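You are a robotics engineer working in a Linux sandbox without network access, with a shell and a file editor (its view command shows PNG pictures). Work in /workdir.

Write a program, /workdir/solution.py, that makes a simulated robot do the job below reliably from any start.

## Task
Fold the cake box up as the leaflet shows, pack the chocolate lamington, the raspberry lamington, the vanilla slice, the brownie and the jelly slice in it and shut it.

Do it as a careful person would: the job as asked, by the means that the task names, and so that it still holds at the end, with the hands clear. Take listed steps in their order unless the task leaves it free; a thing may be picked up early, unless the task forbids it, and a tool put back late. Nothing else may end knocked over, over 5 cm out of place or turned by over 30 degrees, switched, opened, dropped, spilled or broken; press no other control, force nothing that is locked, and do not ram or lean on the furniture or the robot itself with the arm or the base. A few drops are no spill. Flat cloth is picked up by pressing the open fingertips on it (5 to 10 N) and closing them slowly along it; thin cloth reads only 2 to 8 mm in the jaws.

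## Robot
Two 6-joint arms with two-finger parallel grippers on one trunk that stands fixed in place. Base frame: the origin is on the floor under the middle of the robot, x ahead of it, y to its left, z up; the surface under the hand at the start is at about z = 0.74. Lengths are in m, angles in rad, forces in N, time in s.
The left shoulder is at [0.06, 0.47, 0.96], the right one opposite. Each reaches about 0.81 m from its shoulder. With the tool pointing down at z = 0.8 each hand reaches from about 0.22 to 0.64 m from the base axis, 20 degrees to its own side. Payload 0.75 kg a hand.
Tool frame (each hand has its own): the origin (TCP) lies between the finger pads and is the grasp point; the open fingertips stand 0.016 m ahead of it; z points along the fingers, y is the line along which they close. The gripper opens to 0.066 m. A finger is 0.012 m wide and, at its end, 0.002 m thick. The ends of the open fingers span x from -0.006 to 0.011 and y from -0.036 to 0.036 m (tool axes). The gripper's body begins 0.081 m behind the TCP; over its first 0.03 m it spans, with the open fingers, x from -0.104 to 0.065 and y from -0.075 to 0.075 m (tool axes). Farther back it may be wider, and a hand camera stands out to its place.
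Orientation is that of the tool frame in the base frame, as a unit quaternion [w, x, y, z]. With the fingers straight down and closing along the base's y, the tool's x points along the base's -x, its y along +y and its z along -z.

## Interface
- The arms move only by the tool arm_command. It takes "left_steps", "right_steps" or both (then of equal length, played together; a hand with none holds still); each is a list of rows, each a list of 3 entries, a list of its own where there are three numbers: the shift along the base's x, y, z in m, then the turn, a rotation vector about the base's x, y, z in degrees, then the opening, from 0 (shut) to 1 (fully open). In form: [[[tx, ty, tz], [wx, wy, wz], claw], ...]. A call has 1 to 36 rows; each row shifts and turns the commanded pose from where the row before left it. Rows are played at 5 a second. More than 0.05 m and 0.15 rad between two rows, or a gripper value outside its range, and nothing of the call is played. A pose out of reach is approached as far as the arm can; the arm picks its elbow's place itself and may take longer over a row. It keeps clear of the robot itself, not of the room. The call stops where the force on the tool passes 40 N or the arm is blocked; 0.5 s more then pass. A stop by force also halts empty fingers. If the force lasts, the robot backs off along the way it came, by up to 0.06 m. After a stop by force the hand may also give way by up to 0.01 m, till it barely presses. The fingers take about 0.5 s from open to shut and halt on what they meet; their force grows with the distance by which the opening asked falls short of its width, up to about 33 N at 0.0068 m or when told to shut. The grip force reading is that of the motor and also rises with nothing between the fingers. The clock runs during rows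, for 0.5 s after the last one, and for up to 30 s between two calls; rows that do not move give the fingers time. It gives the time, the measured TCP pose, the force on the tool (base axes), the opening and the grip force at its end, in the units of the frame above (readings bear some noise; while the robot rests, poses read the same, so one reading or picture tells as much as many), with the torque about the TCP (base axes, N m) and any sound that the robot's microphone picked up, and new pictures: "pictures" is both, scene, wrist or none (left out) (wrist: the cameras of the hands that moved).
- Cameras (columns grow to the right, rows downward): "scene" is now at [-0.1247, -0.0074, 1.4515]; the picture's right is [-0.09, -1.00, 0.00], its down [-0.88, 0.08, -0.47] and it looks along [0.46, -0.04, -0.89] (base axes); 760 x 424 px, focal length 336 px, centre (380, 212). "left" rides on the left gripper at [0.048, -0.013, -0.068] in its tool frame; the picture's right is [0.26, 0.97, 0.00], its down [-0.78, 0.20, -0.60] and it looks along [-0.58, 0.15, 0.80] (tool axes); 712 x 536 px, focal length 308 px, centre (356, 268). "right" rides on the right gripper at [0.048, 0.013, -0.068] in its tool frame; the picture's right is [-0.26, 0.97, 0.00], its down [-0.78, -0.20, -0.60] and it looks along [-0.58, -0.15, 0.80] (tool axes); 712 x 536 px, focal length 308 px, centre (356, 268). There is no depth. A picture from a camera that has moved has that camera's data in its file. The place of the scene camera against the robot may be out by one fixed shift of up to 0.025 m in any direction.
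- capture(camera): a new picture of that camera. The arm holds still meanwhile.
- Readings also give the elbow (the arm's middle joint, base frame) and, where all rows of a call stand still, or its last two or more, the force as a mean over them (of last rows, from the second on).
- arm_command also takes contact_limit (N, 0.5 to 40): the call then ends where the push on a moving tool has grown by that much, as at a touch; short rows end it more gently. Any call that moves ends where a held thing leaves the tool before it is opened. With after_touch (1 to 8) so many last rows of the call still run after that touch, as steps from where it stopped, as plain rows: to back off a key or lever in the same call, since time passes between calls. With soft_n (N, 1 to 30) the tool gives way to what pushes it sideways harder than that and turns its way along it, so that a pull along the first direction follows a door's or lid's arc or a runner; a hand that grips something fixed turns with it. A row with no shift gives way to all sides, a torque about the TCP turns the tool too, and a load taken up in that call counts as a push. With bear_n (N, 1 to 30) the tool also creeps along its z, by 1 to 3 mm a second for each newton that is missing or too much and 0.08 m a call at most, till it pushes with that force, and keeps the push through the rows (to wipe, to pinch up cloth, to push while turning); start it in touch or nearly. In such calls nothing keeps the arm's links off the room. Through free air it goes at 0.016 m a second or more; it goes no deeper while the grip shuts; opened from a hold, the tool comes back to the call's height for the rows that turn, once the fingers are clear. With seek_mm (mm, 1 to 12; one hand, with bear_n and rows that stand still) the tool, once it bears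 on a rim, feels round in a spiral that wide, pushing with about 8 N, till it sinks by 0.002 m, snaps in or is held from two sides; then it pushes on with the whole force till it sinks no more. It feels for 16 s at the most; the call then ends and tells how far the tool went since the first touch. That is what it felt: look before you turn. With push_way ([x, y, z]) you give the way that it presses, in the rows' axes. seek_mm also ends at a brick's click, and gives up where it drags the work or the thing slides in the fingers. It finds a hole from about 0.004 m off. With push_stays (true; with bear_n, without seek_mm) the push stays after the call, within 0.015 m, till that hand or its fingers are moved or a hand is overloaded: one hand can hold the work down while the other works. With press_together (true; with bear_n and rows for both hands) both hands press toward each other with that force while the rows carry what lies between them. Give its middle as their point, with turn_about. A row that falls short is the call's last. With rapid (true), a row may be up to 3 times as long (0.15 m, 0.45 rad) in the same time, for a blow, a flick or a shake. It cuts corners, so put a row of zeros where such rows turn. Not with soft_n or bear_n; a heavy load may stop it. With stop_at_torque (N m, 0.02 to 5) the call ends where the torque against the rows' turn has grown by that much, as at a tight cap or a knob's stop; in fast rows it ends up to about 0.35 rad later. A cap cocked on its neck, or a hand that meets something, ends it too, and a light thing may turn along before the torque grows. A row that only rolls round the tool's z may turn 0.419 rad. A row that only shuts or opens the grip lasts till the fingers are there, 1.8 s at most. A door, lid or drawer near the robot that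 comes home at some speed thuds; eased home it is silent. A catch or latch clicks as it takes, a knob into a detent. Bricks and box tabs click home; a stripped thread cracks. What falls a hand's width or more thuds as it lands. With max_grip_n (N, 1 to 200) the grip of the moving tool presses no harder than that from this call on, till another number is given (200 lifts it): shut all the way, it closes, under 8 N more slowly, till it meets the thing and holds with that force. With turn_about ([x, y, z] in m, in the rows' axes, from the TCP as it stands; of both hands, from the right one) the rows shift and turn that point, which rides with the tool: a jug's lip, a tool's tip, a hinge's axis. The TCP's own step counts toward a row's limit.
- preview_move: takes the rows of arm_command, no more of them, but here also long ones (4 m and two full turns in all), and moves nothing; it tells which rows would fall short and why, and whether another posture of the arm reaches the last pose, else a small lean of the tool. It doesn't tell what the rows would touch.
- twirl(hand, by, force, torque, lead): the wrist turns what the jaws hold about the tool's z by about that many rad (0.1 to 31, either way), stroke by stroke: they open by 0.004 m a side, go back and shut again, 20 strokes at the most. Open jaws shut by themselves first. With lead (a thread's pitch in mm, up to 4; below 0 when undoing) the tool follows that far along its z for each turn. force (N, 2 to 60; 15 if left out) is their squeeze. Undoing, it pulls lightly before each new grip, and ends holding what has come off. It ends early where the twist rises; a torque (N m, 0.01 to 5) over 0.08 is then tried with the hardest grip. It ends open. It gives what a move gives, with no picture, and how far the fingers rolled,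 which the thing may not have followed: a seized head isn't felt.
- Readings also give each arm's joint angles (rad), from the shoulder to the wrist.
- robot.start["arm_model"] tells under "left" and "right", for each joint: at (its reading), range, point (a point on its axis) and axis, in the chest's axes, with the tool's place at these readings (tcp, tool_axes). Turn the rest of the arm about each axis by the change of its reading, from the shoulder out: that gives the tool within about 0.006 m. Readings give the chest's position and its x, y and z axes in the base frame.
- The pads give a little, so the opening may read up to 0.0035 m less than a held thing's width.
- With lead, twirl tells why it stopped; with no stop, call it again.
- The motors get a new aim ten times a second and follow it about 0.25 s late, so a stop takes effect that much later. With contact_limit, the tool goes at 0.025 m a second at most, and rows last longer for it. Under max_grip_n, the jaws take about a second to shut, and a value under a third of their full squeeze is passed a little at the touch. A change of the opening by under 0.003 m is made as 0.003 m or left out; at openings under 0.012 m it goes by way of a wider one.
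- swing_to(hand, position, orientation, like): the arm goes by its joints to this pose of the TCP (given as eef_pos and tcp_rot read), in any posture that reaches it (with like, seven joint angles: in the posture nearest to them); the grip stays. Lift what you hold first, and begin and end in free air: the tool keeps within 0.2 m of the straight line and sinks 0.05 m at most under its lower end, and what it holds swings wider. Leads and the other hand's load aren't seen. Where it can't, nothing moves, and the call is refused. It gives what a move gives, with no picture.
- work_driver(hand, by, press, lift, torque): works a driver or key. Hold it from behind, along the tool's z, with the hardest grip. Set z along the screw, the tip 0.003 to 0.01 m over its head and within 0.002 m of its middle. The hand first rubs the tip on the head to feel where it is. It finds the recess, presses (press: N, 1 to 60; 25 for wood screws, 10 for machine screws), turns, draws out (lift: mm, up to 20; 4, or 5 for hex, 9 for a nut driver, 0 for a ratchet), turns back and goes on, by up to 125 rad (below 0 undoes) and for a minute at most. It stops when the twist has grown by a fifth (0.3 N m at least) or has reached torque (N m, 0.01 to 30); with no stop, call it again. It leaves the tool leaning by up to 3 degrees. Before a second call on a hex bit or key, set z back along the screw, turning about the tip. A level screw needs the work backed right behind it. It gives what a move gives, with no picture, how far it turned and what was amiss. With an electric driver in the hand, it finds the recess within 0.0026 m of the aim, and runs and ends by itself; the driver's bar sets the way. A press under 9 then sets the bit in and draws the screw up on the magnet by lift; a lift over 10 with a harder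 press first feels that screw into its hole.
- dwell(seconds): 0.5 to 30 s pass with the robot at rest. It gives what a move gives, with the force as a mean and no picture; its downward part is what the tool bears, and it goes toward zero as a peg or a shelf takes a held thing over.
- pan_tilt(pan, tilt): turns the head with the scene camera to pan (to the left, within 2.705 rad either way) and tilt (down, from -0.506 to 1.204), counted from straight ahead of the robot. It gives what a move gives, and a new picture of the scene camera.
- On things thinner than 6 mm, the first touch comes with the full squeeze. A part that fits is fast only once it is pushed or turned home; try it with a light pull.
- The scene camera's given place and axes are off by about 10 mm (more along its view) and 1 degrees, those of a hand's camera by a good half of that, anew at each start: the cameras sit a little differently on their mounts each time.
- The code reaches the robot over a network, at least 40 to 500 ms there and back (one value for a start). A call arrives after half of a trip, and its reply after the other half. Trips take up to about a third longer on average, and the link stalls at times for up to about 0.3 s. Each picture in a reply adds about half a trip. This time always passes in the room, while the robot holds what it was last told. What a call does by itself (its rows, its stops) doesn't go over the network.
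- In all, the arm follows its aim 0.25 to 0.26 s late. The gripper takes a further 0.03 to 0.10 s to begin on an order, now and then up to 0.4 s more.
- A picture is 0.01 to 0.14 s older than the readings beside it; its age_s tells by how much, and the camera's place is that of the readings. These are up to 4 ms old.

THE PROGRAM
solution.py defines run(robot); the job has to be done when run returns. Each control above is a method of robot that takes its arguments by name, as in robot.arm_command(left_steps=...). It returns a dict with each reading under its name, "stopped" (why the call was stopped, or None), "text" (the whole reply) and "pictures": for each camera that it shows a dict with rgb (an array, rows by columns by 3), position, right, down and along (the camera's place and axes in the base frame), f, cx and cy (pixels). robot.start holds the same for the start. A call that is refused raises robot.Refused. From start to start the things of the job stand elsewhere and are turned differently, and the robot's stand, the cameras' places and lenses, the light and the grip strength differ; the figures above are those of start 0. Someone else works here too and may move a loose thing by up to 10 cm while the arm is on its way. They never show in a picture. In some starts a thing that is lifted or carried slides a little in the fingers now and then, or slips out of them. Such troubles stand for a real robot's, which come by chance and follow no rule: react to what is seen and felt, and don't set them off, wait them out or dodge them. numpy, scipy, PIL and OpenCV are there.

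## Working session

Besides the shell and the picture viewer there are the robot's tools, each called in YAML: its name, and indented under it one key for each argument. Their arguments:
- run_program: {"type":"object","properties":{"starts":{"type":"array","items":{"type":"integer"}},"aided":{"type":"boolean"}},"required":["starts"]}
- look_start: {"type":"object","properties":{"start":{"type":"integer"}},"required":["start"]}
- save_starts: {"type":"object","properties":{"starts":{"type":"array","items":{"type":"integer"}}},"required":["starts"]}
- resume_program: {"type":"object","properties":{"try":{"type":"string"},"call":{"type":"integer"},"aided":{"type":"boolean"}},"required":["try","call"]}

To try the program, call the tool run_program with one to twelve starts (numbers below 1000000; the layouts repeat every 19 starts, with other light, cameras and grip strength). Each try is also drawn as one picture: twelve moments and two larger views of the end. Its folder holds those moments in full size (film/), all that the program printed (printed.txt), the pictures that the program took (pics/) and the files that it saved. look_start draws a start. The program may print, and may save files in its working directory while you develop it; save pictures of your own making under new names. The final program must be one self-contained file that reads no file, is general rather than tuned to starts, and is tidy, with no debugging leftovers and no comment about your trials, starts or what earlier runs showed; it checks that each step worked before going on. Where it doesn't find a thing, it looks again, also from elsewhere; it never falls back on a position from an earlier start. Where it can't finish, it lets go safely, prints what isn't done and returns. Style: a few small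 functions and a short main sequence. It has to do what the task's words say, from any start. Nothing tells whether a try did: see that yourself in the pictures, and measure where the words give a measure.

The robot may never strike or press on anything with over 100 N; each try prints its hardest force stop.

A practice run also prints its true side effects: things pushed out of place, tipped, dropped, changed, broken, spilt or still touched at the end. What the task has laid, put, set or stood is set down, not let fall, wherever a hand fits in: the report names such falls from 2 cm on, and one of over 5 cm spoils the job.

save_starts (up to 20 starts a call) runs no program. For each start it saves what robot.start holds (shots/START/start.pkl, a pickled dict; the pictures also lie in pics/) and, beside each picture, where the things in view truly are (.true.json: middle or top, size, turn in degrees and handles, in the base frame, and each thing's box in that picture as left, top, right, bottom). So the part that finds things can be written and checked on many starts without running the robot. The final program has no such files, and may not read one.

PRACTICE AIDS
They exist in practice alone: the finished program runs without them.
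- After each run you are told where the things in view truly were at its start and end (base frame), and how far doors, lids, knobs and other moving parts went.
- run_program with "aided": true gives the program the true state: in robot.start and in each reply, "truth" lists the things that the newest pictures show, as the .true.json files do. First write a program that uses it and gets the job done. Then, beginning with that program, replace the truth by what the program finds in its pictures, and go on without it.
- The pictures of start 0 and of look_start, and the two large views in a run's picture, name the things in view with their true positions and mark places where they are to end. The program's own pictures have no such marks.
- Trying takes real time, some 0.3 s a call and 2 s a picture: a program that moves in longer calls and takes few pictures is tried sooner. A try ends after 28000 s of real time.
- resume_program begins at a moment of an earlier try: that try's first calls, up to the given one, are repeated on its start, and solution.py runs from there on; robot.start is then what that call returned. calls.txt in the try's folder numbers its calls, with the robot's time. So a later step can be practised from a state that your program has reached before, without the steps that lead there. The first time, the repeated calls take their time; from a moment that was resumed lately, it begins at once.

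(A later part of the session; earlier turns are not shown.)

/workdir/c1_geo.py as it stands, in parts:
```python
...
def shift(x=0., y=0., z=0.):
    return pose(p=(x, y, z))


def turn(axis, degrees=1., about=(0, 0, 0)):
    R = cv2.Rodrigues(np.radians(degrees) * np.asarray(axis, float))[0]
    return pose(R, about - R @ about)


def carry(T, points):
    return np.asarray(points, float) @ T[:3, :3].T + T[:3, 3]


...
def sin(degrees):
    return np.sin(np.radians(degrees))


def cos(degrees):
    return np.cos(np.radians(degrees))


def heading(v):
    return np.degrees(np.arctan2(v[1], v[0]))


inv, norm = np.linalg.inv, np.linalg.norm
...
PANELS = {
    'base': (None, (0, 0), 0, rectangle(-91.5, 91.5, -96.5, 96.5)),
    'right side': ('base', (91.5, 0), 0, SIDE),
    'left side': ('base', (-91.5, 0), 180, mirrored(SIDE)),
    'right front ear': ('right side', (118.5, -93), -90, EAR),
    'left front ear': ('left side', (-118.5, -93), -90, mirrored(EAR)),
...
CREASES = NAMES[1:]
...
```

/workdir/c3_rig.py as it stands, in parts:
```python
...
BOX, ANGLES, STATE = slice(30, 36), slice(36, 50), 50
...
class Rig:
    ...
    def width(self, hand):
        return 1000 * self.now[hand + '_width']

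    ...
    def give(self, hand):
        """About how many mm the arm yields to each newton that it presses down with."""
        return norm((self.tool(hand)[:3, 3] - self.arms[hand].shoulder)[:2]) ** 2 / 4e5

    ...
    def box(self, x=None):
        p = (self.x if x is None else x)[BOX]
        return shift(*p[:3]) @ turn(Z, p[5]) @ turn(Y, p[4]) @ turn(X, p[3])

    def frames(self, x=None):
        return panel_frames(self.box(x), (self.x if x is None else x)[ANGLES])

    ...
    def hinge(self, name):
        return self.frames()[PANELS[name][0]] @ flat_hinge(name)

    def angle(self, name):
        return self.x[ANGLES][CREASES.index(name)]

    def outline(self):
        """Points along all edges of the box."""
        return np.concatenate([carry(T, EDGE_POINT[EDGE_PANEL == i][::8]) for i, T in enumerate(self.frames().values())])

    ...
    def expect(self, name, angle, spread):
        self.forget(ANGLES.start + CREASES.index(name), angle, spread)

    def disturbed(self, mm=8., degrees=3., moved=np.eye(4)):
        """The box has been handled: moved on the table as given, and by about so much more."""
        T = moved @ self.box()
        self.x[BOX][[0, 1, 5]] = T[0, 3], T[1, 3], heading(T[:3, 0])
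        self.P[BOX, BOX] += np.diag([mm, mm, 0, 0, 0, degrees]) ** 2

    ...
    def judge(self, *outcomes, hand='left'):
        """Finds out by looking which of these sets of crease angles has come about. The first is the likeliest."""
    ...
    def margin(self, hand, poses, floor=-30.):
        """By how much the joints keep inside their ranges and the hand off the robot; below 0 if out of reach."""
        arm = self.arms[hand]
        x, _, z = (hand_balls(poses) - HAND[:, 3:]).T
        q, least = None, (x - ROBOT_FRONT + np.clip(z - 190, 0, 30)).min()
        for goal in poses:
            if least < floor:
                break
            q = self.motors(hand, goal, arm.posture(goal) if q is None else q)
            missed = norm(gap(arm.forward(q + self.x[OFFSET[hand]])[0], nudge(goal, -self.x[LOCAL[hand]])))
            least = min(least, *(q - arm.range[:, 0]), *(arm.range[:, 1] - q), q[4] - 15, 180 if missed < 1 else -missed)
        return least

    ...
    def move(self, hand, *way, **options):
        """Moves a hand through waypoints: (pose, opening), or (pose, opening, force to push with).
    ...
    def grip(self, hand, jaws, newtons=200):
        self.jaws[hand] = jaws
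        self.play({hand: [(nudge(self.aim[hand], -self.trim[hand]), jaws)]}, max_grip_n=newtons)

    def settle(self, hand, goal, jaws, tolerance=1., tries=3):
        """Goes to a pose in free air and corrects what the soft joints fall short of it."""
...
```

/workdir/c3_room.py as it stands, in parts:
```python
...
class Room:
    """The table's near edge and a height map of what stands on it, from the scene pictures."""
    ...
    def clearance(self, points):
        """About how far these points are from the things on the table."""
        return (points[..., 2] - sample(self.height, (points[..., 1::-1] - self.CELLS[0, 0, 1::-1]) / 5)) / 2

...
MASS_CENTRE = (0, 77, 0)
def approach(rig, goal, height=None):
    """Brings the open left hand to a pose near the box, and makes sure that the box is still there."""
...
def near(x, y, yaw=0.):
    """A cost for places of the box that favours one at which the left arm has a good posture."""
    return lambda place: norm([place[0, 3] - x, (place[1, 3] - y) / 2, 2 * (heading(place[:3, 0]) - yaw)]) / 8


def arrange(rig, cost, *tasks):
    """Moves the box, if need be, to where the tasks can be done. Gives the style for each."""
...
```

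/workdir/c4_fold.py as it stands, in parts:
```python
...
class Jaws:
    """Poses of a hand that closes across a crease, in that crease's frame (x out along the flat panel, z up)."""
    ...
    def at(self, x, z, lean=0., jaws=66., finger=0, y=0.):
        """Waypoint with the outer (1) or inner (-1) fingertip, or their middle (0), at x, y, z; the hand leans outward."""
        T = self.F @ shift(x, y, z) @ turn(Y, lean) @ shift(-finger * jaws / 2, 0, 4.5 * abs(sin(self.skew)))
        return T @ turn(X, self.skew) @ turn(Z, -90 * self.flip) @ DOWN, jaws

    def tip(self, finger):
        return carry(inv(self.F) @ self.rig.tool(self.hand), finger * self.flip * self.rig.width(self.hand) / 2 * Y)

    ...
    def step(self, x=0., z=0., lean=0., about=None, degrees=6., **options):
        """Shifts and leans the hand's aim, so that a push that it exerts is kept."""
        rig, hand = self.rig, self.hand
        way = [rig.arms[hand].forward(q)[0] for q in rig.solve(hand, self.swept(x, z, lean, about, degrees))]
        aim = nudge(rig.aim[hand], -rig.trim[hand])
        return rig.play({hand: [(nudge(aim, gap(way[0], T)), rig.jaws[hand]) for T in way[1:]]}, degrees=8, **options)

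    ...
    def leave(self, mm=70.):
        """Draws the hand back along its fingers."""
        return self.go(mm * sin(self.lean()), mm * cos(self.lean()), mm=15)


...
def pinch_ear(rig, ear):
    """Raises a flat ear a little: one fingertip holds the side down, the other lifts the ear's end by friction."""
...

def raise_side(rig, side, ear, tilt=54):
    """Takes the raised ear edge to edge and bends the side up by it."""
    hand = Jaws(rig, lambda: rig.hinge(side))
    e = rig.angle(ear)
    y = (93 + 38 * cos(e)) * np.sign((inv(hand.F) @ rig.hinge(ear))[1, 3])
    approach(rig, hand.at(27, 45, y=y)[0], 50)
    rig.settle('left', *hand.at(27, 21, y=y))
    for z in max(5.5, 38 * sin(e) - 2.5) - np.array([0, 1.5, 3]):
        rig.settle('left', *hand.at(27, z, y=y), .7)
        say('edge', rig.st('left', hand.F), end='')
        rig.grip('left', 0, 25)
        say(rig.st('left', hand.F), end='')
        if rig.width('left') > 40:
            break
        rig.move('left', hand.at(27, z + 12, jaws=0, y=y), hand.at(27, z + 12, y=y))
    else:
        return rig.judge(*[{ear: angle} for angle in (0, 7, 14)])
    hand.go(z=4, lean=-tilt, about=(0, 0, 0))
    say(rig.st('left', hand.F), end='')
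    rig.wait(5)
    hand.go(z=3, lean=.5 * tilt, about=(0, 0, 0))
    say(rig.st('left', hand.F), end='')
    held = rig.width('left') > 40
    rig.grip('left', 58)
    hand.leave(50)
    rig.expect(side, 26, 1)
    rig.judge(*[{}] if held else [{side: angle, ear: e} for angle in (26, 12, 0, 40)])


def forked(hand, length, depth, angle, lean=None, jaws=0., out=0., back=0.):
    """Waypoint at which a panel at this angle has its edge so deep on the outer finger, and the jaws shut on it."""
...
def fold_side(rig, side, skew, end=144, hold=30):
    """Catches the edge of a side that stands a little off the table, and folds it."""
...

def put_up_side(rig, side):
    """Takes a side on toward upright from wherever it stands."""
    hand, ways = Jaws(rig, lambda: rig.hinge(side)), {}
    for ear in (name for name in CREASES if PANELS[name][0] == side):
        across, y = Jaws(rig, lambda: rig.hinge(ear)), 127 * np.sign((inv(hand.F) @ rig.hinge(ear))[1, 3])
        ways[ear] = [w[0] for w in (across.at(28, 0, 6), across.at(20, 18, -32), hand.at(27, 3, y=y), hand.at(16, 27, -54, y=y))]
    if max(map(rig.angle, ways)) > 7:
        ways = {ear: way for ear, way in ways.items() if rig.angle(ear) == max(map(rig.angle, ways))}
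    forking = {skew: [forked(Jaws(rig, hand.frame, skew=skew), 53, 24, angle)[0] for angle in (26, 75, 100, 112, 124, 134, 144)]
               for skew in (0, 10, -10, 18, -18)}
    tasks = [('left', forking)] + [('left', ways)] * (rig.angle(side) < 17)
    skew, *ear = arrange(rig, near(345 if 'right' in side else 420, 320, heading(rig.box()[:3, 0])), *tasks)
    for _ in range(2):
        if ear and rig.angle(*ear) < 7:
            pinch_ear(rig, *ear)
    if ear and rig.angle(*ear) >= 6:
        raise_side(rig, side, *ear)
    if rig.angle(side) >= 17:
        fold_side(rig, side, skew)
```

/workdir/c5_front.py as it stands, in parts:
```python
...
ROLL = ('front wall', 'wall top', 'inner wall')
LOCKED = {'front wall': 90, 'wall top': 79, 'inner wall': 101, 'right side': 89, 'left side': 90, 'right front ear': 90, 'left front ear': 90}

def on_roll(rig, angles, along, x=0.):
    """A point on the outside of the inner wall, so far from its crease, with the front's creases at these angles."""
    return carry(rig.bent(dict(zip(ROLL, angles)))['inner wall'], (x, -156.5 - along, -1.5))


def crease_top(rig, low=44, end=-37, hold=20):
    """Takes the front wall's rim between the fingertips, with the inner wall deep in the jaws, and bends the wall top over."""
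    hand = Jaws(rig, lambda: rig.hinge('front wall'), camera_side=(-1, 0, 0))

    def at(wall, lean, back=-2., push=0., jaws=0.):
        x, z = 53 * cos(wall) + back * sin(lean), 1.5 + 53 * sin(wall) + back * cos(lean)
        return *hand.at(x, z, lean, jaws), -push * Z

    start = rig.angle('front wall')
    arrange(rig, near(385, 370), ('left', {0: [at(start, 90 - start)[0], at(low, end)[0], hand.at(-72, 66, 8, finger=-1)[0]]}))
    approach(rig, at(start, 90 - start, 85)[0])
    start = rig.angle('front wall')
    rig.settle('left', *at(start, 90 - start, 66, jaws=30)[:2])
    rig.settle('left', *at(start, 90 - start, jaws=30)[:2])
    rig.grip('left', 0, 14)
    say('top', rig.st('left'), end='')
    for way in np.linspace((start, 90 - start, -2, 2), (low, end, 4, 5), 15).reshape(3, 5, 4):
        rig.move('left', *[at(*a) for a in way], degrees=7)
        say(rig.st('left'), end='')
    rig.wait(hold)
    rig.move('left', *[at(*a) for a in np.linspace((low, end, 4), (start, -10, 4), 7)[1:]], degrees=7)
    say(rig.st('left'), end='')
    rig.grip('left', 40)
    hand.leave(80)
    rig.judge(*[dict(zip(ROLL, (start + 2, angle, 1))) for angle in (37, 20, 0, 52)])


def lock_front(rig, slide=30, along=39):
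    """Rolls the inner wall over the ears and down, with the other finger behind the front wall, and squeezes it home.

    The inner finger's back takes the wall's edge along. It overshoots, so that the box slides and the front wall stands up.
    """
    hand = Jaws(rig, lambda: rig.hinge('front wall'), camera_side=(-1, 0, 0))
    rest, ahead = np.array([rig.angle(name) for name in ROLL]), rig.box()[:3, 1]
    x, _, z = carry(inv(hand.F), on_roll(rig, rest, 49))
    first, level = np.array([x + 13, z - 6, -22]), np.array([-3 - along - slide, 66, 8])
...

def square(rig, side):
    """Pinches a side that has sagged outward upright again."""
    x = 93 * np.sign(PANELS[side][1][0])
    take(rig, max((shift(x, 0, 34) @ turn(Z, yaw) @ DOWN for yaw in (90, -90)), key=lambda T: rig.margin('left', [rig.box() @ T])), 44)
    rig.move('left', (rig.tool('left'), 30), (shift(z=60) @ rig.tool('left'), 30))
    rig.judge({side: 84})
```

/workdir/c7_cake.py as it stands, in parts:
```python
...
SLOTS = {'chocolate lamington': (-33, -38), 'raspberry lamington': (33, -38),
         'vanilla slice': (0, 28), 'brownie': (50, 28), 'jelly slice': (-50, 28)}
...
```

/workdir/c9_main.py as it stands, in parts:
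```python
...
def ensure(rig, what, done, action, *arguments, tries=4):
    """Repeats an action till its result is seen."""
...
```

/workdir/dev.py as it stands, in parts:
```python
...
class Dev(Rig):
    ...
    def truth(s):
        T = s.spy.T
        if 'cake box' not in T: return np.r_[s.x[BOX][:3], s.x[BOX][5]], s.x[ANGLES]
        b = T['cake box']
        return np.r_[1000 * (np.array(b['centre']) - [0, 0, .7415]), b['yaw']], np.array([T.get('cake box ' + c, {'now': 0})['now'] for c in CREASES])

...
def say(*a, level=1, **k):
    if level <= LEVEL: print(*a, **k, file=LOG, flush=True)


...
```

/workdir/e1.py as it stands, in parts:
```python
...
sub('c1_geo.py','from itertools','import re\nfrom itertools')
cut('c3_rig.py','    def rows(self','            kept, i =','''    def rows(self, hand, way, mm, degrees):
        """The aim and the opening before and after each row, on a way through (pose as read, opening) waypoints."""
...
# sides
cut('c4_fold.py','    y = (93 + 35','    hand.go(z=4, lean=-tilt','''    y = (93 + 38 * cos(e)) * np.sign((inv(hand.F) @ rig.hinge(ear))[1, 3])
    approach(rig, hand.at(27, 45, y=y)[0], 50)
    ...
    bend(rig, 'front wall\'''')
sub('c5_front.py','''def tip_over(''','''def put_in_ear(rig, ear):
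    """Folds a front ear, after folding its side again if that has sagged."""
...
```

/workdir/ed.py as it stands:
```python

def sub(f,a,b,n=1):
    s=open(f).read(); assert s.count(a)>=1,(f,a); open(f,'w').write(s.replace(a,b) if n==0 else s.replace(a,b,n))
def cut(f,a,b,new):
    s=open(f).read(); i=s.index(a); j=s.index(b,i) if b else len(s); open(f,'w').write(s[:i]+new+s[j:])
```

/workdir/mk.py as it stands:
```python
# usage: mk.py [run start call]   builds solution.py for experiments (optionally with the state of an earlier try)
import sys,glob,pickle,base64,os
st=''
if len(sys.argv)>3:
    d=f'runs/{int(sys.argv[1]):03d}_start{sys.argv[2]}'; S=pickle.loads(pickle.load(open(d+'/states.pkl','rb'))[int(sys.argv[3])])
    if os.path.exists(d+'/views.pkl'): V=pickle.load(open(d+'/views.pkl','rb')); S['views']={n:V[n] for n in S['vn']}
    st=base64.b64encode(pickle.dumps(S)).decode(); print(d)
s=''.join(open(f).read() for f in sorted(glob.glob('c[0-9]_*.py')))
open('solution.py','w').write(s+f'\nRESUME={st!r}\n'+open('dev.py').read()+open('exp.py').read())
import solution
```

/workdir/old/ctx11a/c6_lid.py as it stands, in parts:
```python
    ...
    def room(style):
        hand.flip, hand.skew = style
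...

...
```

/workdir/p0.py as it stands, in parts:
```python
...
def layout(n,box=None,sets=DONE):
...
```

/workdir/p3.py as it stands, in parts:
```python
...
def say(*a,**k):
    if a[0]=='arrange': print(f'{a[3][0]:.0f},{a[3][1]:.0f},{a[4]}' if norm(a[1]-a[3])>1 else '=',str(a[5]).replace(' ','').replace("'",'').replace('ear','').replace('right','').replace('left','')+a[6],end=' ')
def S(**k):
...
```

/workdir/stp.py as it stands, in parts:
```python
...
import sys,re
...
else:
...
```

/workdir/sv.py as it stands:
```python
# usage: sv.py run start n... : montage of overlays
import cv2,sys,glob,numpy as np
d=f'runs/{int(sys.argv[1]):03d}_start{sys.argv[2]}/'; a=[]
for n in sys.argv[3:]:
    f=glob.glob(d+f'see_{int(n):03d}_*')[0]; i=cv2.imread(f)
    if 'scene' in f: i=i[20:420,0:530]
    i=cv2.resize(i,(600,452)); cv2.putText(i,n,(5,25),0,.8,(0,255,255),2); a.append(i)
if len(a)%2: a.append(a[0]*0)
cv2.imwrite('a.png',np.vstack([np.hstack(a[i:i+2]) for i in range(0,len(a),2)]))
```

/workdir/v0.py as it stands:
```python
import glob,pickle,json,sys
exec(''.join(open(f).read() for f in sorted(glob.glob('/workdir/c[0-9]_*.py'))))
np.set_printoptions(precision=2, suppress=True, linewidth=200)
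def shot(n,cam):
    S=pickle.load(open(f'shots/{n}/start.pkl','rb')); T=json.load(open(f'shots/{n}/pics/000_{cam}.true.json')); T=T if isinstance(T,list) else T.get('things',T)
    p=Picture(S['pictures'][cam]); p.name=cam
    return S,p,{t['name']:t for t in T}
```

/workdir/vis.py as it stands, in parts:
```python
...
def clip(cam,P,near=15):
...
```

```bash
cd /workdir; cat > e2.py <<'EOF'
from ed import *
sub('c4_fold.py','''    tasks = [('left', forking)] + [('left', ways)] * (rig.angle(side) < 17)
    skew, *ear =''','''    tasks = [('left', ways), ('left', forking)] if rig.angle(side) < 17 else [('left', forking)]
    *ear, skew =''')
EOF
python3 e2.py; python3 mk.py; time python3 p3.py $(seq 0 18)
```

```text
0: [-1. -4.  0.] 0.99 355,315,20 [front,10]10 430,330,8 [front,-10]10 |385,360,0 [1]10 = [1]10 |= [0]10 = [0]10 |= [-1]10 = [1]10 = [0]10 |385,330,8 [(-1,-20)]10 = [(1,0)]10 415,330,-8 [(1,20)]10 1s
1: [-4. -4. -1.] 0.87 = [front,10]10 = [front,-10]10 |= [1]10 = [1]10 |= [0]10 = [0]10 |= [-1]10 = [1]10 = [0]10 |385,330,8 [(-1,-20)]9 = [(1,0)]9 415,330,-8 [(1,20)]10 0s
2: [-0. -7. -2.] 0.97 370,315,23 [front,0]10 430,330,8 [front,-10]10 |385,360,0 [1]10 = [1]10 |= [0]10 = [0]10 |= [-1]10 = [1]10 = [0]10 |385,330,8 [(-1,-20)]10 = [(1,0)]10 415,330,-8 [(1,20)]10 1s
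3: [-11.  -7.   0.] 0.98 355,315,21 [front,10]10 430,330,8 [front,-10]10 |385,360,0 [1]10 = [1]10 |= [0]10 = [0]10 |= [-1]10 = [1]10 = [0]10 |385,330,8 [(-1,-20)]10 = [(1,0)]10 415,330,-8 [(1,20)]10 1s
4: [-13.  -9.   1.] 0.98 = [front,10]8 415,330,0 [front,-10]10 |= [1]10 = [1]10 |= [0]10 = [0]10 |= [-1]10 = [1]10 = [0]10 |385,330,8 [(-1,-20)]10 = [(1,0)]10 415,330,-8 [(1,20)]10 1s
5: [-16.  11.  -2.] 0.98 340,300,-14 [front,18]10 415,330,-16 [front,-18]10 |= [1]10 = [1]10 |415,360,0 [0]10 = [0]10 |= [-1]10 = [1]10 = [0]10 |385,330,8 [(-1,-20)]10 = [(1,0)]10 415,330,-8 [(1,20)]10 1s
6: [-10.  -3.  -1.] 0.98 340,300,-12 [front,18]10 415,330,-16 [front,-18]10 |= [1]10 = [1]10 |415,360,0 [0]10 = [0]10 |= [-1]10 = [1]10 = [0]10 |385,330,8 [(-1,-20)]10 = [(1,0)]10 415,330,-8 [(1,20)]10 1s
7: [-5.  5. -1.] 0.95 355,315,18 [front,10]10 430,330,8 [front,-10]10 |385,360,0 [1]10 = [1]10 |= [0]10 = [0]10 |= [-1]10 = [1]10 = [0]10 |385,330,8 [(-1,-20)]10 = [(1,0)]10 415,330,-8 [(1,20)]10 1s
8: [-18.  -2.   0.] 0.99 = [front,10]10 415,330,-8 [front,-18]10 |= [1]10 = [1]10 |= [0]10 = [0]10 |= [-1]10 = [1]10 = [0]10 |385,330,8 [(-1,-20)]10 = [(1,0)]10 415,330,-8 [(1,20)]10 1s
9: [-8. -2. -0.] 0.99 340,315,11 [front,10]10 430,330,8 [front,-10]10 |385,360,0 [1]10 = [1]10 |= [0]10 = [0]10 |= [-1]10 = [1]10 = [0]10 |385,330,8 [(-1,-20)]10 = [(1,0)]10 415,330,-8 [(1,20)]10 1s
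10: [-7.  5. -0.] 0.99 340,315,4 [front,10]10 415,330,0 [front,-10]10 |= [1]10 = [1]10 |= [0]10 = [0]10 |= [-1]10 = [1]10 = [0]10 |385,330,8 [(-1,-20)]10 = [(1,0)]10 415,330,-8 [(1,20)]10 1s
11: [-39.   7.   1.] 0.97 340,315,-11 [front,18]10 415,330,-8 [front,-18]10 |= [1]10 = [1]10 |= [0]10 = [0]10 |= [-1]10 = [1]10 = [0]10 |385,330,8 [(-1,-20)]10 = [(1,0)]10 415,330,-8 [(1,20)]10 1s
12: [-3. -5.  0.] 0.98 340,315,5 [front,10]10 415,330,0 [front,-10]10 |= [1]10 = [1]10 |= [0]10 = [0]10 |= [-1]10 = [1]10 = [0]10 |385,330,8 [(-1,-20)]10 = [(1,0)]10 415,330,-8 [(1,20)]10 1s
13: [-21.  -3.   1.] 0.99 475,420,-15 [back,10]-32 415,360,-8 [front,-18]10 |= [1]10 = [1]10 |= [0]10 = [0]10 |= [-1]10 = [1]10 = [0]10 |385,330,8 [(-1,-20)]10 = [(1,0)]10 415,330,-8 [(1,20)]10 3s
14: [-17.   2.   1.] 0.93 340,315,10 [front,10]10 430,330,8 [front,-10]10 |385,360,0 [1]10 = [1]10 |= [0]10 = [0]10 |= [-1]10 = [1]10 = [0]10 |385,330,8 [(-1,-20)]10 = [(1,0)]10 415,330,-8 [(1,20)]10 1s
15: [-4. -2.  0.] 0.98 355,315,17 [front,10]10 430,330,8 [front,-10]10 |385,360,0 [1]10 = [1]10 |= [0]10 = [0]10 |= [-1]10 = [1]10 = [0]10 |385,330,8 [(-1,-20)]10 = [(1,0)]10 415,330,-8 [(1,20)]10 1s
16: [-7.  1.  0.] 0.98 340,315,9 [front,10]10 430,330,8 [front,-10]10 |385,360,0 [1]10 = [1]10 |= [0]10 = [0]10 |= [-1]10 = [1]10 = [0]10 |385,330,8 [(-1,-20)]10 = [(1,0)]10 415,330,-8 [(1,20)]10 1s
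17: [-22.   5.   0.] 0.99 340,315,-11 [front,18]10 415,330,-8 [front,-18]10 |= [1]10 = [1]10 |= [0]10 = [0]10 |= [-1]10 = [1]10 = [0]10 |385,330,8 [(-1,-20)]10 = [(1,0)]10 415,330,-8 [(1,20)]10 1s
18: [-12.  -2.  -1.] 0.98 340,315,3 [front,10]10 415,330,0 [front,-10]10 |= [1]10 = [1]10 |= [0]10 = [0]10 |= [-1]10 = [1]10 = [0]10 |385,330,8 [(-1,-20)]10 = [(1,0)]10 415,330,-8 [(1,20)]10 1s
real	1m13.465s
user	1m14.962s
sys	0m0.357s
```

```bash
cd /workdir; cat > p5.py <<'EOF'
exec(open('p0.py').read())
n=int(sys.argv[1]); rig=layout(n,None,{}); room=Room(rig); here=rig.box(); outline=rig.outline(); print(rig.x[BOX], room.edge, rig.places['board'][:2,3], heading(rig.places['board'][:3,0]))
side='right side'; hand, ways = Jaws(rig, lambda: rig.hinge(side)), {}
for ear in (name for name in CREASES if PANELS[name][0] == side):
    across, y = Jaws(rig, lambda: rig.hinge(ear)), 127 * np.sign((inv(hand.F) @ rig.hinge(ear))[1, 3])
    ways[ear] = np.array([w[0] for w in (across.at(28, 0, 6), across.at(20, 18, -32), hand.at(27, 3, y=y), hand.at(16, 27, -54, y=y))])
forking = {skew: np.array([forked(Jaws(rig, hand.frame, skew=skew), 53, 24, angle)[0] for angle in (26, 75, 100, 112, 124, 134, 144)]) for skew in (0, 10, -10, 18, -18)}
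for x,y in [(430,323),(400,330),(370,330),(340,330),(370,375),(370,420),(340,270),(400,390)]:
    place=shift(x,y)@turn(Z,heading(here[:3,0])); M=place@inv(here)
    print(x,y,'clear %.0f com %.0f'%(room.clearance(carry(M,outline)).min()+5,carry(place,MASS_CENTRE)[0]-room.edge-75),[(round(room.margin(M@w)),round(rig.margin('left',M@w,-99))) for w in list(ways.values())+list(forking.values())])
im=cv2.applyColorMap(np.clip(room.height*2+60,0,255).astype(np.uint8),2)
for p in outline: cv2.circle(im,(int((p[1]+500)/5),int((p[0]-100)/5)),0,(255,255,255))
cv2.imwrite('a.png',np.vstack([cv2.resize(im[::-1,::-1],(760,420)),rig.views[0].rgb[...,::-1].clip(0,255).astype(np.uint8)]))
EOF
python3 p5.py 13
```

```text
[430. 323.   0.   0.   0. -15.] 200.0 [448.54 -25.23] 53.116205726742194
430 323 clear -7 com 175 [(8, -46), (33, -47), (61, -60), (63, 4), (58, -86), (65, 10), (54, -77)]
400 330 clear -10 com 145 [(35, -50), (62, -51), (86, -65), (87, 5), (83, -87), (70, 14), (80, -80)]
370 330 clear -13 com 115 [(29, -53), (88, -56), (112, -70), (98, 5), (109, -88), (81, 15), (105, -83)]
340 330 clear -4 com 85 [(20, -56), (113, -60), (118, -11), (94, 5), (134, -89), (77, 15), (131, -85)]
370 375 clear 17 com 115 [(65, -55), (88, -56), (112, -73), (114, 1), (111, -89), (110, 11), (110, -83)]
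370 420 clear 50 com 115 [(101, -58), (92, -56), (116, -75), (118, -3), (113, -89), (120, 7), (110, -83)]
340 270 clear -15 com 85 [(-10, 22), (113, -59), (73, -2), (55, 11), (92, -71), (40, 20), (96, -84)]
400 390 clear 33 com 145 [(71, -53), (63, -52), (89, -68), (90, 0), (88, -87), (90, 10), (84, -79)]
```

View /workdir/a.png

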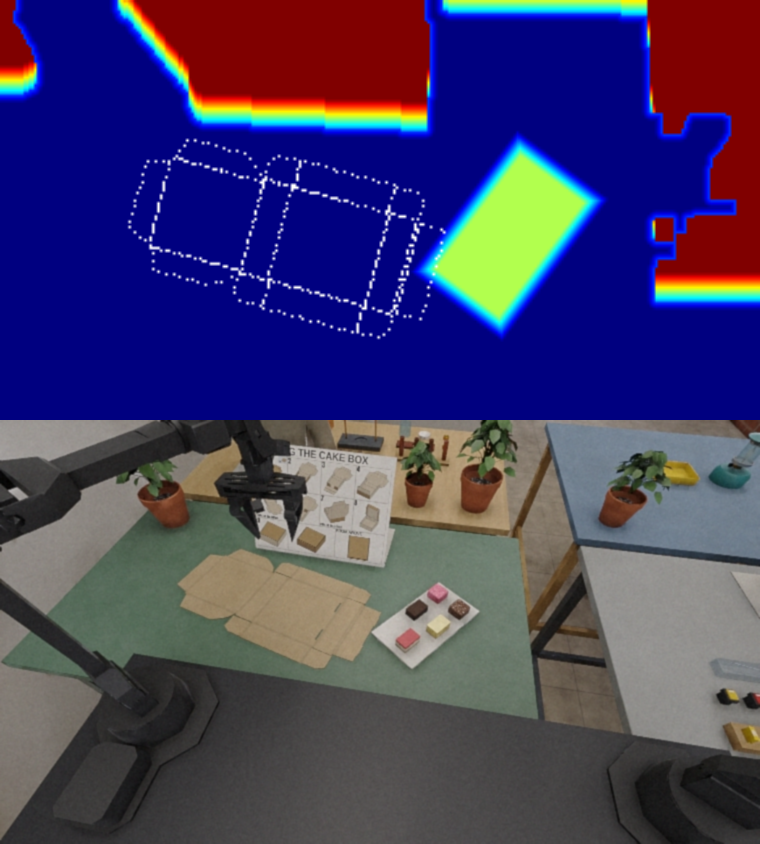

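```bash
cd /workdir; cat > e2.py <<'EOF'
from ed import *
cut('c4_fold.py','def put_up_side',None,'''def put_up_side(rig, side):
    """Takes a side on toward upright from wherever it stands. A skewed hand keeps the wrist from straightening."""
    hands = {skew: Jaws(rig, lambda: rig.hinge(side), skew=skew) for skew in (0, 10, -10, 18, -18)}
    ears = [name for name in CREASES if PANELS[name][0] == side]
    ears = [max(ears, key=rig.angle)] if max(map(rig.angle, ears)) > 7 else ears

    def raising(ear, hand):
        across, y = Jaws(rig, lambda: rig.hinge(ear)), 130 * np.sign((inv(hand.F) @ rig.hinge(ear))[1, 3])
        way = [across.at(28, 0, 6), across.at(20, 18, -32)] + [hand.at(27 * cos(a), 5 + 27 * sin(a), -a, y=y) for a in (0, 25, 36, 45, 54)]
        return [waypoint[0] for waypoint in way]

    tasks = [{skew: [forked(hand, 53, 24, a)[0] for a in (26, 75, 100, 112, 124, 134, 144)] for skew, hand in hands.items()}]
    if rig.angle(side) < 17:
        tasks.append({(ear, skew): raising(ear, hand) for skew, hand in hands.items() for ear in ears})
    cost = near(345 if 'right' in side else 420, 320, heading(rig.box()[:3, 0]))
    skew, *start = arrange(rig, cost, *[('left', task) for task in tasks])
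    for ear, slant in start:
        for _ in range(2):
            if rig.angle(ear) < 7:
                pinch_ear(rig, ear)
        if rig.angle(ear) >= 6:
            raise_side(rig, side, ear, slant)
    if rig.angle(side) >= 17:
        fold_side(rig, side, skew)
''')
sub('c4_fold.py','''def raise_side(rig, side, ear, tilt=54):
    """Takes the raised ear edge to edge and bends the side up by it."""
    hand = Jaws(rig, lambda: rig.hinge(side))''','''def raise_side(rig, side, ear, skew, tilt=54):
    """Takes the raised ear edge to edge and bends the side up by it."""
    hand = Jaws(rig, lambda: rig.hinge(side), skew=skew)''')
sub('c3_rig.py','''180 if missed < 1 else -missed)''','''180 if missed < 1 else -missed)''')
EOF
python3 e2.py; python3 mk.py; sed -i "s/.replace('left','')+a\[6\]/.replace('left','').replace('front','F').replace('back','B')+a[6]/" p3.py; time python3 p3.py $(seq 0 18) | cut -d'|' -f1; python3 p3.py 13 1
```

```text
0: [-1. -4.  0.] 0.99 355,315,20 [10,(F,0)]10 430,330,8 [-10,(F,0)]10 
1: [-4. -4. -1.] 0.87 = [10,(F,0)]10 = [-10,(F,0)]10 
2: [-0. -7. -2.] 0.97 = [0,(B,10)]10 430,330,8 [-10,(F,0)]10 
3: [-11.  -7.   0.] 0.98 355,315,21 [10,(F,0)]10 430,330,8 [-10,(F,0)]10 
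4: [-13.  -9.   1.] 0.98 = [10,(F,0)]8 415,330,0 [-10,(F,0)]10 
5: [-16.  11.  -2.] 0.98 340,315,-14 [18,(F,10)]10 415,330,-16 [-18,(F,0)]10 
6: [-10.  -3.  -1.] 0.98 340,315,-12 [18,(F,10)]10 415,330,-16 [-18,(F,0)]10 
7: [-5.  5. -1.] 0.95 355,315,18 [10,(F,0)]10 430,330,8 [-10,(F,0)]10 
8: [-18.  -2.   0.] 0.99 = [10,(F,0)]10 415,330,-8 [-18,(F,0)]10 
9: [-8. -2. -0.] 0.99 340,315,11 [10,(F,0)]10 430,330,8 [-10,(F,0)]10 
10: [-7.  5. -0.] 0.99 340,315,4 [10,(F,0)]10 415,330,0 [-10,(F,0)]10 
11: [-39.   7.   1.] 0.97 340,315,-11 [18,(F,10)]10 415,330,-8 [-18,(F,0)]10 
12: [-3. -5.  0.] 0.98 340,315,5 [10,(F,0)]10 415,330,0 [-10,(F,0)]10 
13: [-21.  -3.   1.] 0.99 340,375,-15 [18,(F,10)]10 415,360,-8 [-18,(F,0)]10 
14: [-17.   2.   1.] 0.93 340,315,10 [10,(F,0)]10 430,330,8 [-10,(F,0)]10 
15: [-4. -2.  0.] 0.98 355,315,17 [10,(F,0)]10 430,330,8 [-10,(F,0)]10 
16: [-7.  1.  0.] 0.98 340,315,9 [10,(F,0)]10 430,330,8 [-10,(F,0)]10 
17: [-22.   5.   0.] 0.99 340,315,-11 [18,(F,10)]10 415,330,-8 [-18,(F,0)]10 
18: [-12.  -2.  -1.] 0.98 340,315,3 [10,(F,0)]10 415,330,0 [-10,(F,0)]10 
13: [-21.  -3.   1.] 0.99 340,375,-15 [18,(F,10)]10 415,360,-8 [-18,(F,0)]10 |= [1]10 = [1]10 |= [0]10 = [0]10 |= [-1]10 = [1]10 = [0]10 |385,330,8 [(-1,-20)]10 = [(1,0)]10 415,330,-8 [(1,20)]10 1s
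1: [-4. -4. -1.] 0.87 = [10,(F,0)]10 = [-10,(F,0)]10 |= [1]10 = [1]10 |= [0]10 = [0]10 |= [-1]10 = [1]10 = [0]10 |385,330,8 [(-1,-20)]9 = [(1,0)]9 415,330,-8 [(1,20)]10 0s
real	1m34.041s
user	1m35.604s
sys	0m0.293s
```

```bash
cd /workdir; cat > e2.py <<'EOF'
from ed import *
cut('c5_front.py','def lock_front','def square','''def roll_over(rig, hand, slide=33):
    """Rolls the inner wall over the ears and down, with the other finger behind the front wall.

    The inner finger's back takes the wall's edge along. It overshoots, so that the box slides and the front wall stands up.
    """
    def rolling(slope):
        along, lean = np.interp(slope, (45, 90), (39, 45)), 14 * cos(slope)
        x, z = -7 - along * cos(slope) - 1.5 * sin(slope), 54.5 - along * sin(slope) + 1.5 * cos(slope)
        jaws = min(66, (1.5 + 12 * cos(slope) ** 2 - x) / cos(lean))
        return *hand.at(x - slide, z, lean, jaws, -1), 8 * (-Z * np.clip(1.6 - slope / 45, 0, 1) + (.3 - slope / 110) * ahead)

    def on_wall(along):
        return carry(inv(hand.F) @ rig.frames()['inner wall'], (0, -156.5 - along, -1.5))[::2]

    approach(rig, hand.at(*on_wall(49) + (25, 24), -22, finger=-1)[0])
    ahead, slopes = rig.box()[:3, 1], (15, 30, 45, 60, 75, 90)
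    if sum(map(rig.angle, ROLL)) < 135:
        first, level = np.r_[on_wall(49) + (13, -6), -22], np.array([-39 - slide, 66, 8])
        rig.settle('left', *hand.at(*first + [4, 0, 0], finger=-1))
        say('lock', rig.st('left'), end='')
        for u in np.linspace(0, 1, 7)[1:]:
            rig.move('left', (*hand.at(*first + np.array([u, min(1, 1.15 * u), u]) * (level - first), finger=-1), 2 * ahead - 3 * Z), mm=6)
        say(rig.st('left'), end='')
        slopes = 6, -12, 12, -6, *slopes
    else:
        rig.settle('left', *hand.at(*on_wall(34) + (0, 10), 14, 56, -1))
        rig.move('left', hand.at(on_wall(34)[0] - 4, 50, 14, 56, -1), mm=5)
        say('relock', rig.st('left'), end='')
    for slope in slopes:
        rig.move('left', rolling(slope), mm=5)
        say(rig.st('left'), end='')


def click_home(rig, hand):
    """Works the tabs along the floor by easing and shutting the jaws, and rocks them into their slots. Tells whether they click."""
    rig.grip('left', 0)
    for _ in range(25):
        say(rig.st('left'), end='')
        if rig.width('left') < 11 or 'click' in rig.now['text']:
            break
        rig.grip('left', rig.width('left') + 6)
        rig.grip('left', 0)
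    for lean in (-hand.lean() - 10, 14, -18, 16, -18):
        if 'click' in rig.now['text']:
            break
        hand.step(z=-3 * rig.give('left'), lean=lean, degrees=3)
        say(rig.st('left'), end='')
    return 'click' in rig.now['text']


def lock_front(rig):
    hand = Jaws(rig, lambda: rig.hinge('front wall'), camera_side=(-1, 0, 0))
    arrange(rig, near(385, 370), ('left', {0: [hand.at(*at, finger=-1)[0] for at in ((50, 100, -22), (-72, 66, 8), (-42, 10, 0))]}))
    rest = [rig.angle(name) for name in ROLL]
    roll_over(rig, hand)
    clicked = click_home(rig, hand)
    rig.move('left', hand.at(*hand.tip(0)[::2], 0, 0))
    rig.grip('left', 66)
    hand.leave(75)
    rig.disturbed(15, 3, shift(*rig.box()[:3, 1] * 12))
    if not clicked:
        rig.judge(*[dict(zip(ROLL, angles)) for angles in ((55, 52, 57), (90, 79, 100), (70, 60, 80), (55, 45, 30), rest)])
    if clicked or rig.angle('front wall') > 83 and rig.angle('inner wall') > 90:
        rig.firm = tuple(LOCKED)
        for name, angle in LOCKED.items():
            rig.expect(name, angle, .7)
        rig.judge({})


''')
cut('c5_front.py','def on_roll','def crease_top','')
EOF
python3 e2.py; cat > exp.py <<'EOF'


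def cakes(rig):
    b = rig.truth()[0]; B = inv(shift(*b[:3]) @ turn(Z, b[3]))
    for n in SLOTS:
        t = rig.spy.T.get(n)
        if t: say('\n   ', n[:5], carry(B, 1000 * (np.array(t['centre']) - [0, 0, .74])), round(t['yaw'] - b[3]), 'est err', rig.places[n][:2, 3] - 1000 * np.array(t['centre'][:2]), end='')
    say()

def trial(rig):
    ensure(rig, 'the front wall is not locked', lambda: rig.firm, lock_front, tries=2)
EOF
python3 mk.py 60 18 391
```

```text
runs/060_start18
```

resume_program:
  try: "060_start18"
  call: 391
  aided: true

```text
start 18: the program ran to its end; ended at 798 s after 77 calls; force stops 17, the hardest at 55 N; side effects: none; picture: runs/061_start18/film.png
truly, at the start (base frame, m): cake box middle [0.5, 0.288, 0.741], turned 3.0 degrees; chocolate lamington middle [0.501, -0.148, 0.764], turned 76.0 degrees; cake box inside top [0.5, 0.29, 0.743], turned 3.0 degrees; raspberry lamington middle [0.52, -0.073, 0.764], turned 76.0 degrees; vanilla slice middle [0.419, -0.127, 0.763], turned 76.0 degrees; brownie middle [0.438, -0.052, 0.762], turned 76.0 degrees; jelly slice middle [0.337, -0.082, 0.763], turned 76.0 degrees; cake board middle [0.428, -0.09, 0.745], turned 76.0 degrees; cake box left front ear middle [0.387, 0.161, 0.741], turned to -0.0 degrees (shut 90.0, open 0.0); cake box left side middle [0.382, 0.283, 0.741], turned to 0.0 degrees (shut 90.0, open 0.0); cake box front wall middle [0.505, 0.165, 0.741], turned to -0.0 degrees (shut 90.0, open 0.0); cake box wall top middle [0.507, 0.135, 0.741], turned to -0.0 degrees (shut 90.0, open 0.0); cake box inner wall middle [0.508, 0.106, 0.741], turned to -0.0 degrees (shut 90.0, open 0.0); cake box left back ear middle [0.377, 0.406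, 0.741], turned to 0.0 degrees (shut 90.0, open 0.0); cake box back wall middle [0.494, 0.412, 0.741], turned to -0.0 degrees (shut 90.0, open 0.0); cake box right front ear middle [0.623, 0.171, 0.741], turned to -0.0 degrees (shut 90.0, open 0.0)
truly, at the end (base frame, m): cake box middle [0.396, 0.489, 0.742], turned -4.0 degrees; chocolate lamington middle [0.501, -0.148, 0.764], turned 76.0 degrees; cake box inside top [0.396, 0.491, 0.743], turned -4.0 degrees; raspberry lamington middle [0.52, -0.073, 0.764], turned 76.0 degrees; vanilla slice middle [0.419, -0.127, 0.763], turned 76.0 degrees; brownie middle [0.438, -0.052, 0.762], turned 76.0 degrees; jelly slice middle [0.337, -0.082, 0.763], turned 76.0 degrees; cake box wall top middle [0.386, 0.346, 0.771], turned to 54.3 degrees (shut 90.0, open 0.0); cake box inner wall middle [0.387, 0.366, 0.791], turned to 57.9 degrees (shut 90.0, open 0.0); cake box front wall middle [0.388, 0.369, 0.755], turned to 29.5 degrees (shut 90.0, open 0.0); cake box left front ear middle [0.324, 0.396, 0.77], turned to 80.4 degrees (shut 90.0, open 0.0); cake box right side middle [0.49, 0.482, 0.768], turned to 84.1 degrees (shut 90.0, open 0.0); cake box left side middle [0.303, 0.496, 0.768], turned to 85.0 degrees (shut 90.0, open 0.0); cake box back wall middle [0.405, 0.612, 0.742], turned to -0.0 degrees (shut 90.0, open 0.0); cake box right back ear middle [0.5, 0.604, 0.768], turned to -0.9 degrees (shut 90.0, open 0.0); cake box left back ear middle [0.311, 0.618, 0.768], turned to -1.8 degrees (shut 90.0, open 0.0)
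truly, parts that move: cake box left front ear turns from 90 (shut) to 0 (open) degrees: -0 at the start, -16.6 to 135.3 on the way, 80.4 at the end; cake box left side turns from 90 (shut) to 0 (open) degrees: 0 at the start, -0.1 to 142.1 on the way, 85 at the end; cake box front wall turns from 90 (shut) to 0 (open) degrees: -0 at the start, -3.5 to 91.9 on the way, 29.5 at the end; cake box wall top turns from 90 (shut) to 0 (open) degrees: -0 at the start, -0 to 96.4 on the way, 54.3 at the end; cake box inner wall turns from 90 (shut) to 0 (open) degrees: -0 at the start, -0.4 to 109.7 on the way, 57.9 at the end; cake box left back ear turns from 90 (shut) to 0 (open) degrees: 0 at the start, -17.1 to 34.5 on the way, -1.8 at the end; cake box back wall turns from 90 (shut) to 0 (open) degrees: -0 at the start, -3.1 to 0.3 on the way, -0 at the end; cake box right front ear turns from 90 (shut) to 0 (open) degrees: -0 at the start, -10.9 to 131.6 on the way, 78.3 at the end
04:51:14
FAILED the front wall is not locked
RS=84 LS=85 RFE=78 LFE=80 LBE=-2 FW=30 WT=54 IW=58 real 141 cpu 5 calls 468
```

```bash
cd /workdir; cat > cl.sh <<'EOF'
# usage: cl.sh run start [pattern nth chars] : compact step log
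python3 stp.py "$@" | sed 's/ b-\?[0-9]*,-\?[0-9]*,\(-\?[0-9]*\) y-\?[0-9]*/ z\1/g; s/the force on the tool passed its limit at/FORCE/g; s/(the readings are from after the stop); th[a-z]*//g; s/; the commanded pose is now the measured one//g'
EOF
sh cl.sh 61 18 lock; python3 sv.py 61 18 $(ls runs/061_start18 | grep see_ | cut -c5-7 | head -4)
```

```text
lock_front () 391 ¦arrange [384.9 353.4] -> [384.9 353.4] -8 [0] 10 ¦ <393 s0.97 b4,8 y0 LBE=-2~6 BW=-0~4 LID=0~-5> <394 l1.00 b5,8 y0 LBE=-2~6 BW=-0~4 LID=0~-5>relock [399](1,-118,51 w57 g1 F-6,1,13 z-1 RS=85 LS=85 RFE=86 LFE=86 LBE=-2 FW=54 WT=54 IW=59) [400](1,-52,47 w59 g0 F3,-5,8 z-1 RS=90 LS=90 RFE=97 LFE=97 FW=65 WT=56 IW=62) [401] stopped in row 4 (left hand): FORCE 43 N  ¦ [402] stopped in row 5 (left hand): FORCE 41 N  ¦ [403](3,-49,46 w55 g5 F-10,2,37 z-1 RFE=93 LFE=93 FW=68 WT=43 IW=77) [404] stopped in row 2 (left hand): FORCE 48 N  ¦ [405] stopped in row 6 (left hand): FORCE 51 N  ¦ [406] stopped in row 7 (left hand): FORCE 41 N  ¦ [406](5,-46,49 w44 g1 F-1,-0,8 z-1 RFE=88 LFE=88 WT=45 IW=75) [407] stopped in row 6 (left hand): FORCE 54 N  ¦ [408] stopped in row 6 (left hand): FORCE 55 N  ¦ [409] stopped in row 7 (left hand): FORCE 48 N  ¦ [409](11,-47,50 w38 g3 F0,-1,6 z-1) [410] stopped in row 6 (left hand): FORCE 51 N  ¦ [411] stopped in row 6 (left hand): FORCE 51 N  ¦ [412] stopped in row 7 (left hand): FORCE 51 N  ¦ [412](13,-53,53 w27 g12 F1,-1,3 z-1 FW=70 WT=42 IW=78) [413](-6,-78,10 w10 g0 F0,1,2 z0 RS=83 LS=85 RFE=79 LFE=80 FW=41 WT=53 IW=58) [414](-7,-77,9 w0 g18 F-2,1,2 z0) [415](-8,-78,5 w0 g17 F4,-1,-1 z0) [416](-11,-76,6 w0 g17 F-5,2,1 z0) [417](-11,-79,0 w0 g18 F5,-3,-3 z0) [418](-10,-75,5 w0 g18 F-5,2,3 z0) [419](-8,-77,1 w0 g17 F4,-2,-2 z-1)judge -174:59,52,57 -310:90,79,100 -216:70,60,80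 -261:55,45,30 -202:57,54,57 ¦ <424 s0.62 l-1.36 b-5,92 y-1 RS=83~86 LS=84~80 RFE=78~80 LFE=80~82 LBE=-2~6 FW=42~59 WT=54~52 IW=58~57 BW=-0~5 LID=0~-5 RW=1~4>ASTRAY ¦ <426 s0.96 b1,24 y0 LBE=-2~6 FW=42~61 BW=-0~5 LID=0~-4> <428 l0.98 b2,20 y1 LBE=-2~5 FW=42~61 BW=-0~5 LID=0~-4> ¦
lock_front () 428 ¦arrange [410.5 463.8] -> [385. 360.] 0 [0] 10 ¦ <430 s0.96 b3,21 y1 LBE=-2~5 FW=42~61 BW=-0~5 LID=0~-4> <431 l0.98 b1,20 y1 LBE=-2~5 FW=42~60 BW=-0~5 LID=0~-5>shove [437](83,-89,35 w2 g22 F-0,1,3 z0 RS=89 RFE=86) <440 s0.95 b6,19 y0 LBE=-2~5 FW=42~59 IW=58~54 BW=-0~5 LID=0~-5> <441 l0.98 b5,19 y0 LBE=-2~5 FW=42~59 BW=-0~5 LID=0~-5>arranged [ 0.5 1.4 0. 0. -0. -0.4] ¦ <443 s0.95 b5,18 y-0 LBE=-2~5 FW=42~58 WT=54~57 IW=58~53 BW=-0~5 LID=0~-5> <444 l0.99 b5,17 y0 LBE=-2~5 FW=42~58 WT=54~57 IW=58~54 BW=-0~5 LID=0~-5>relock [448](2,-116,53 w56 g2 F-3,-1,17 z0 RS=84 RFE=80 WT=56 IW=60) [449](2,-54,49 w58 g0 F2,-6,14 z-1 RS=90 LS=90 RFE=92 LFE=93 FW=47 WT=58 IW=63) [450] stopped in row 4 (left hand): FORCE 50 N  ¦ [451] stopped in row 6 (left hand): FORCE 48 N  ¦ [452] stopped in row 6 (left hand): FORCE 42 N  ¦ [452](3,-53,51 w54 g1 F-0,-0,5 z0 RFE=88 LFE=88) [453] stopped in row 6 (left hand): FORCE 52 N  ¦ [454](-2,-49,23 w43 g0 F2,-1,3 z0 RS=85 LS=86 RFE=79 LFE=80 FW=12) [455](-5,-58,17 w33 g0 F4,-2,-1 z0 FW=29 WT=54 IW=58) [456](-4,-66,14 w22 g0 F6,-2,-2 z0) [457](-6,-75,10 w9 g0 F6,-2,-3 z0) [458](-6,-75,10 w0 g16 F3,-1,-4 z0) [459](-6,-75,9 w0 g16 F6,-3,-3 z0) [460](-6,-75,13 w0 g16 F-4,4,0 z0) [461](-6,-75,7 w0 g16 F6,-2,-3 z0) [462](-5,-74,11 w0 g16 F-5,3,2 z0) [463](-6,-76,4 w0 g16 F5,-1,-5 z0)judge 74:60,52,57 19:88,79,100 129:67,59,79 68:61,46,31 85:63,55,53 ¦ <468 s0.93 l0.92 b3,39 y0 RS=84~83 LS=85~87 RFE=78~75 LFE=80~82 LBE=-2~5 FW=30~67 WT=54~59 IW=58~79 BW=-0~6 LID=0~-4>
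```

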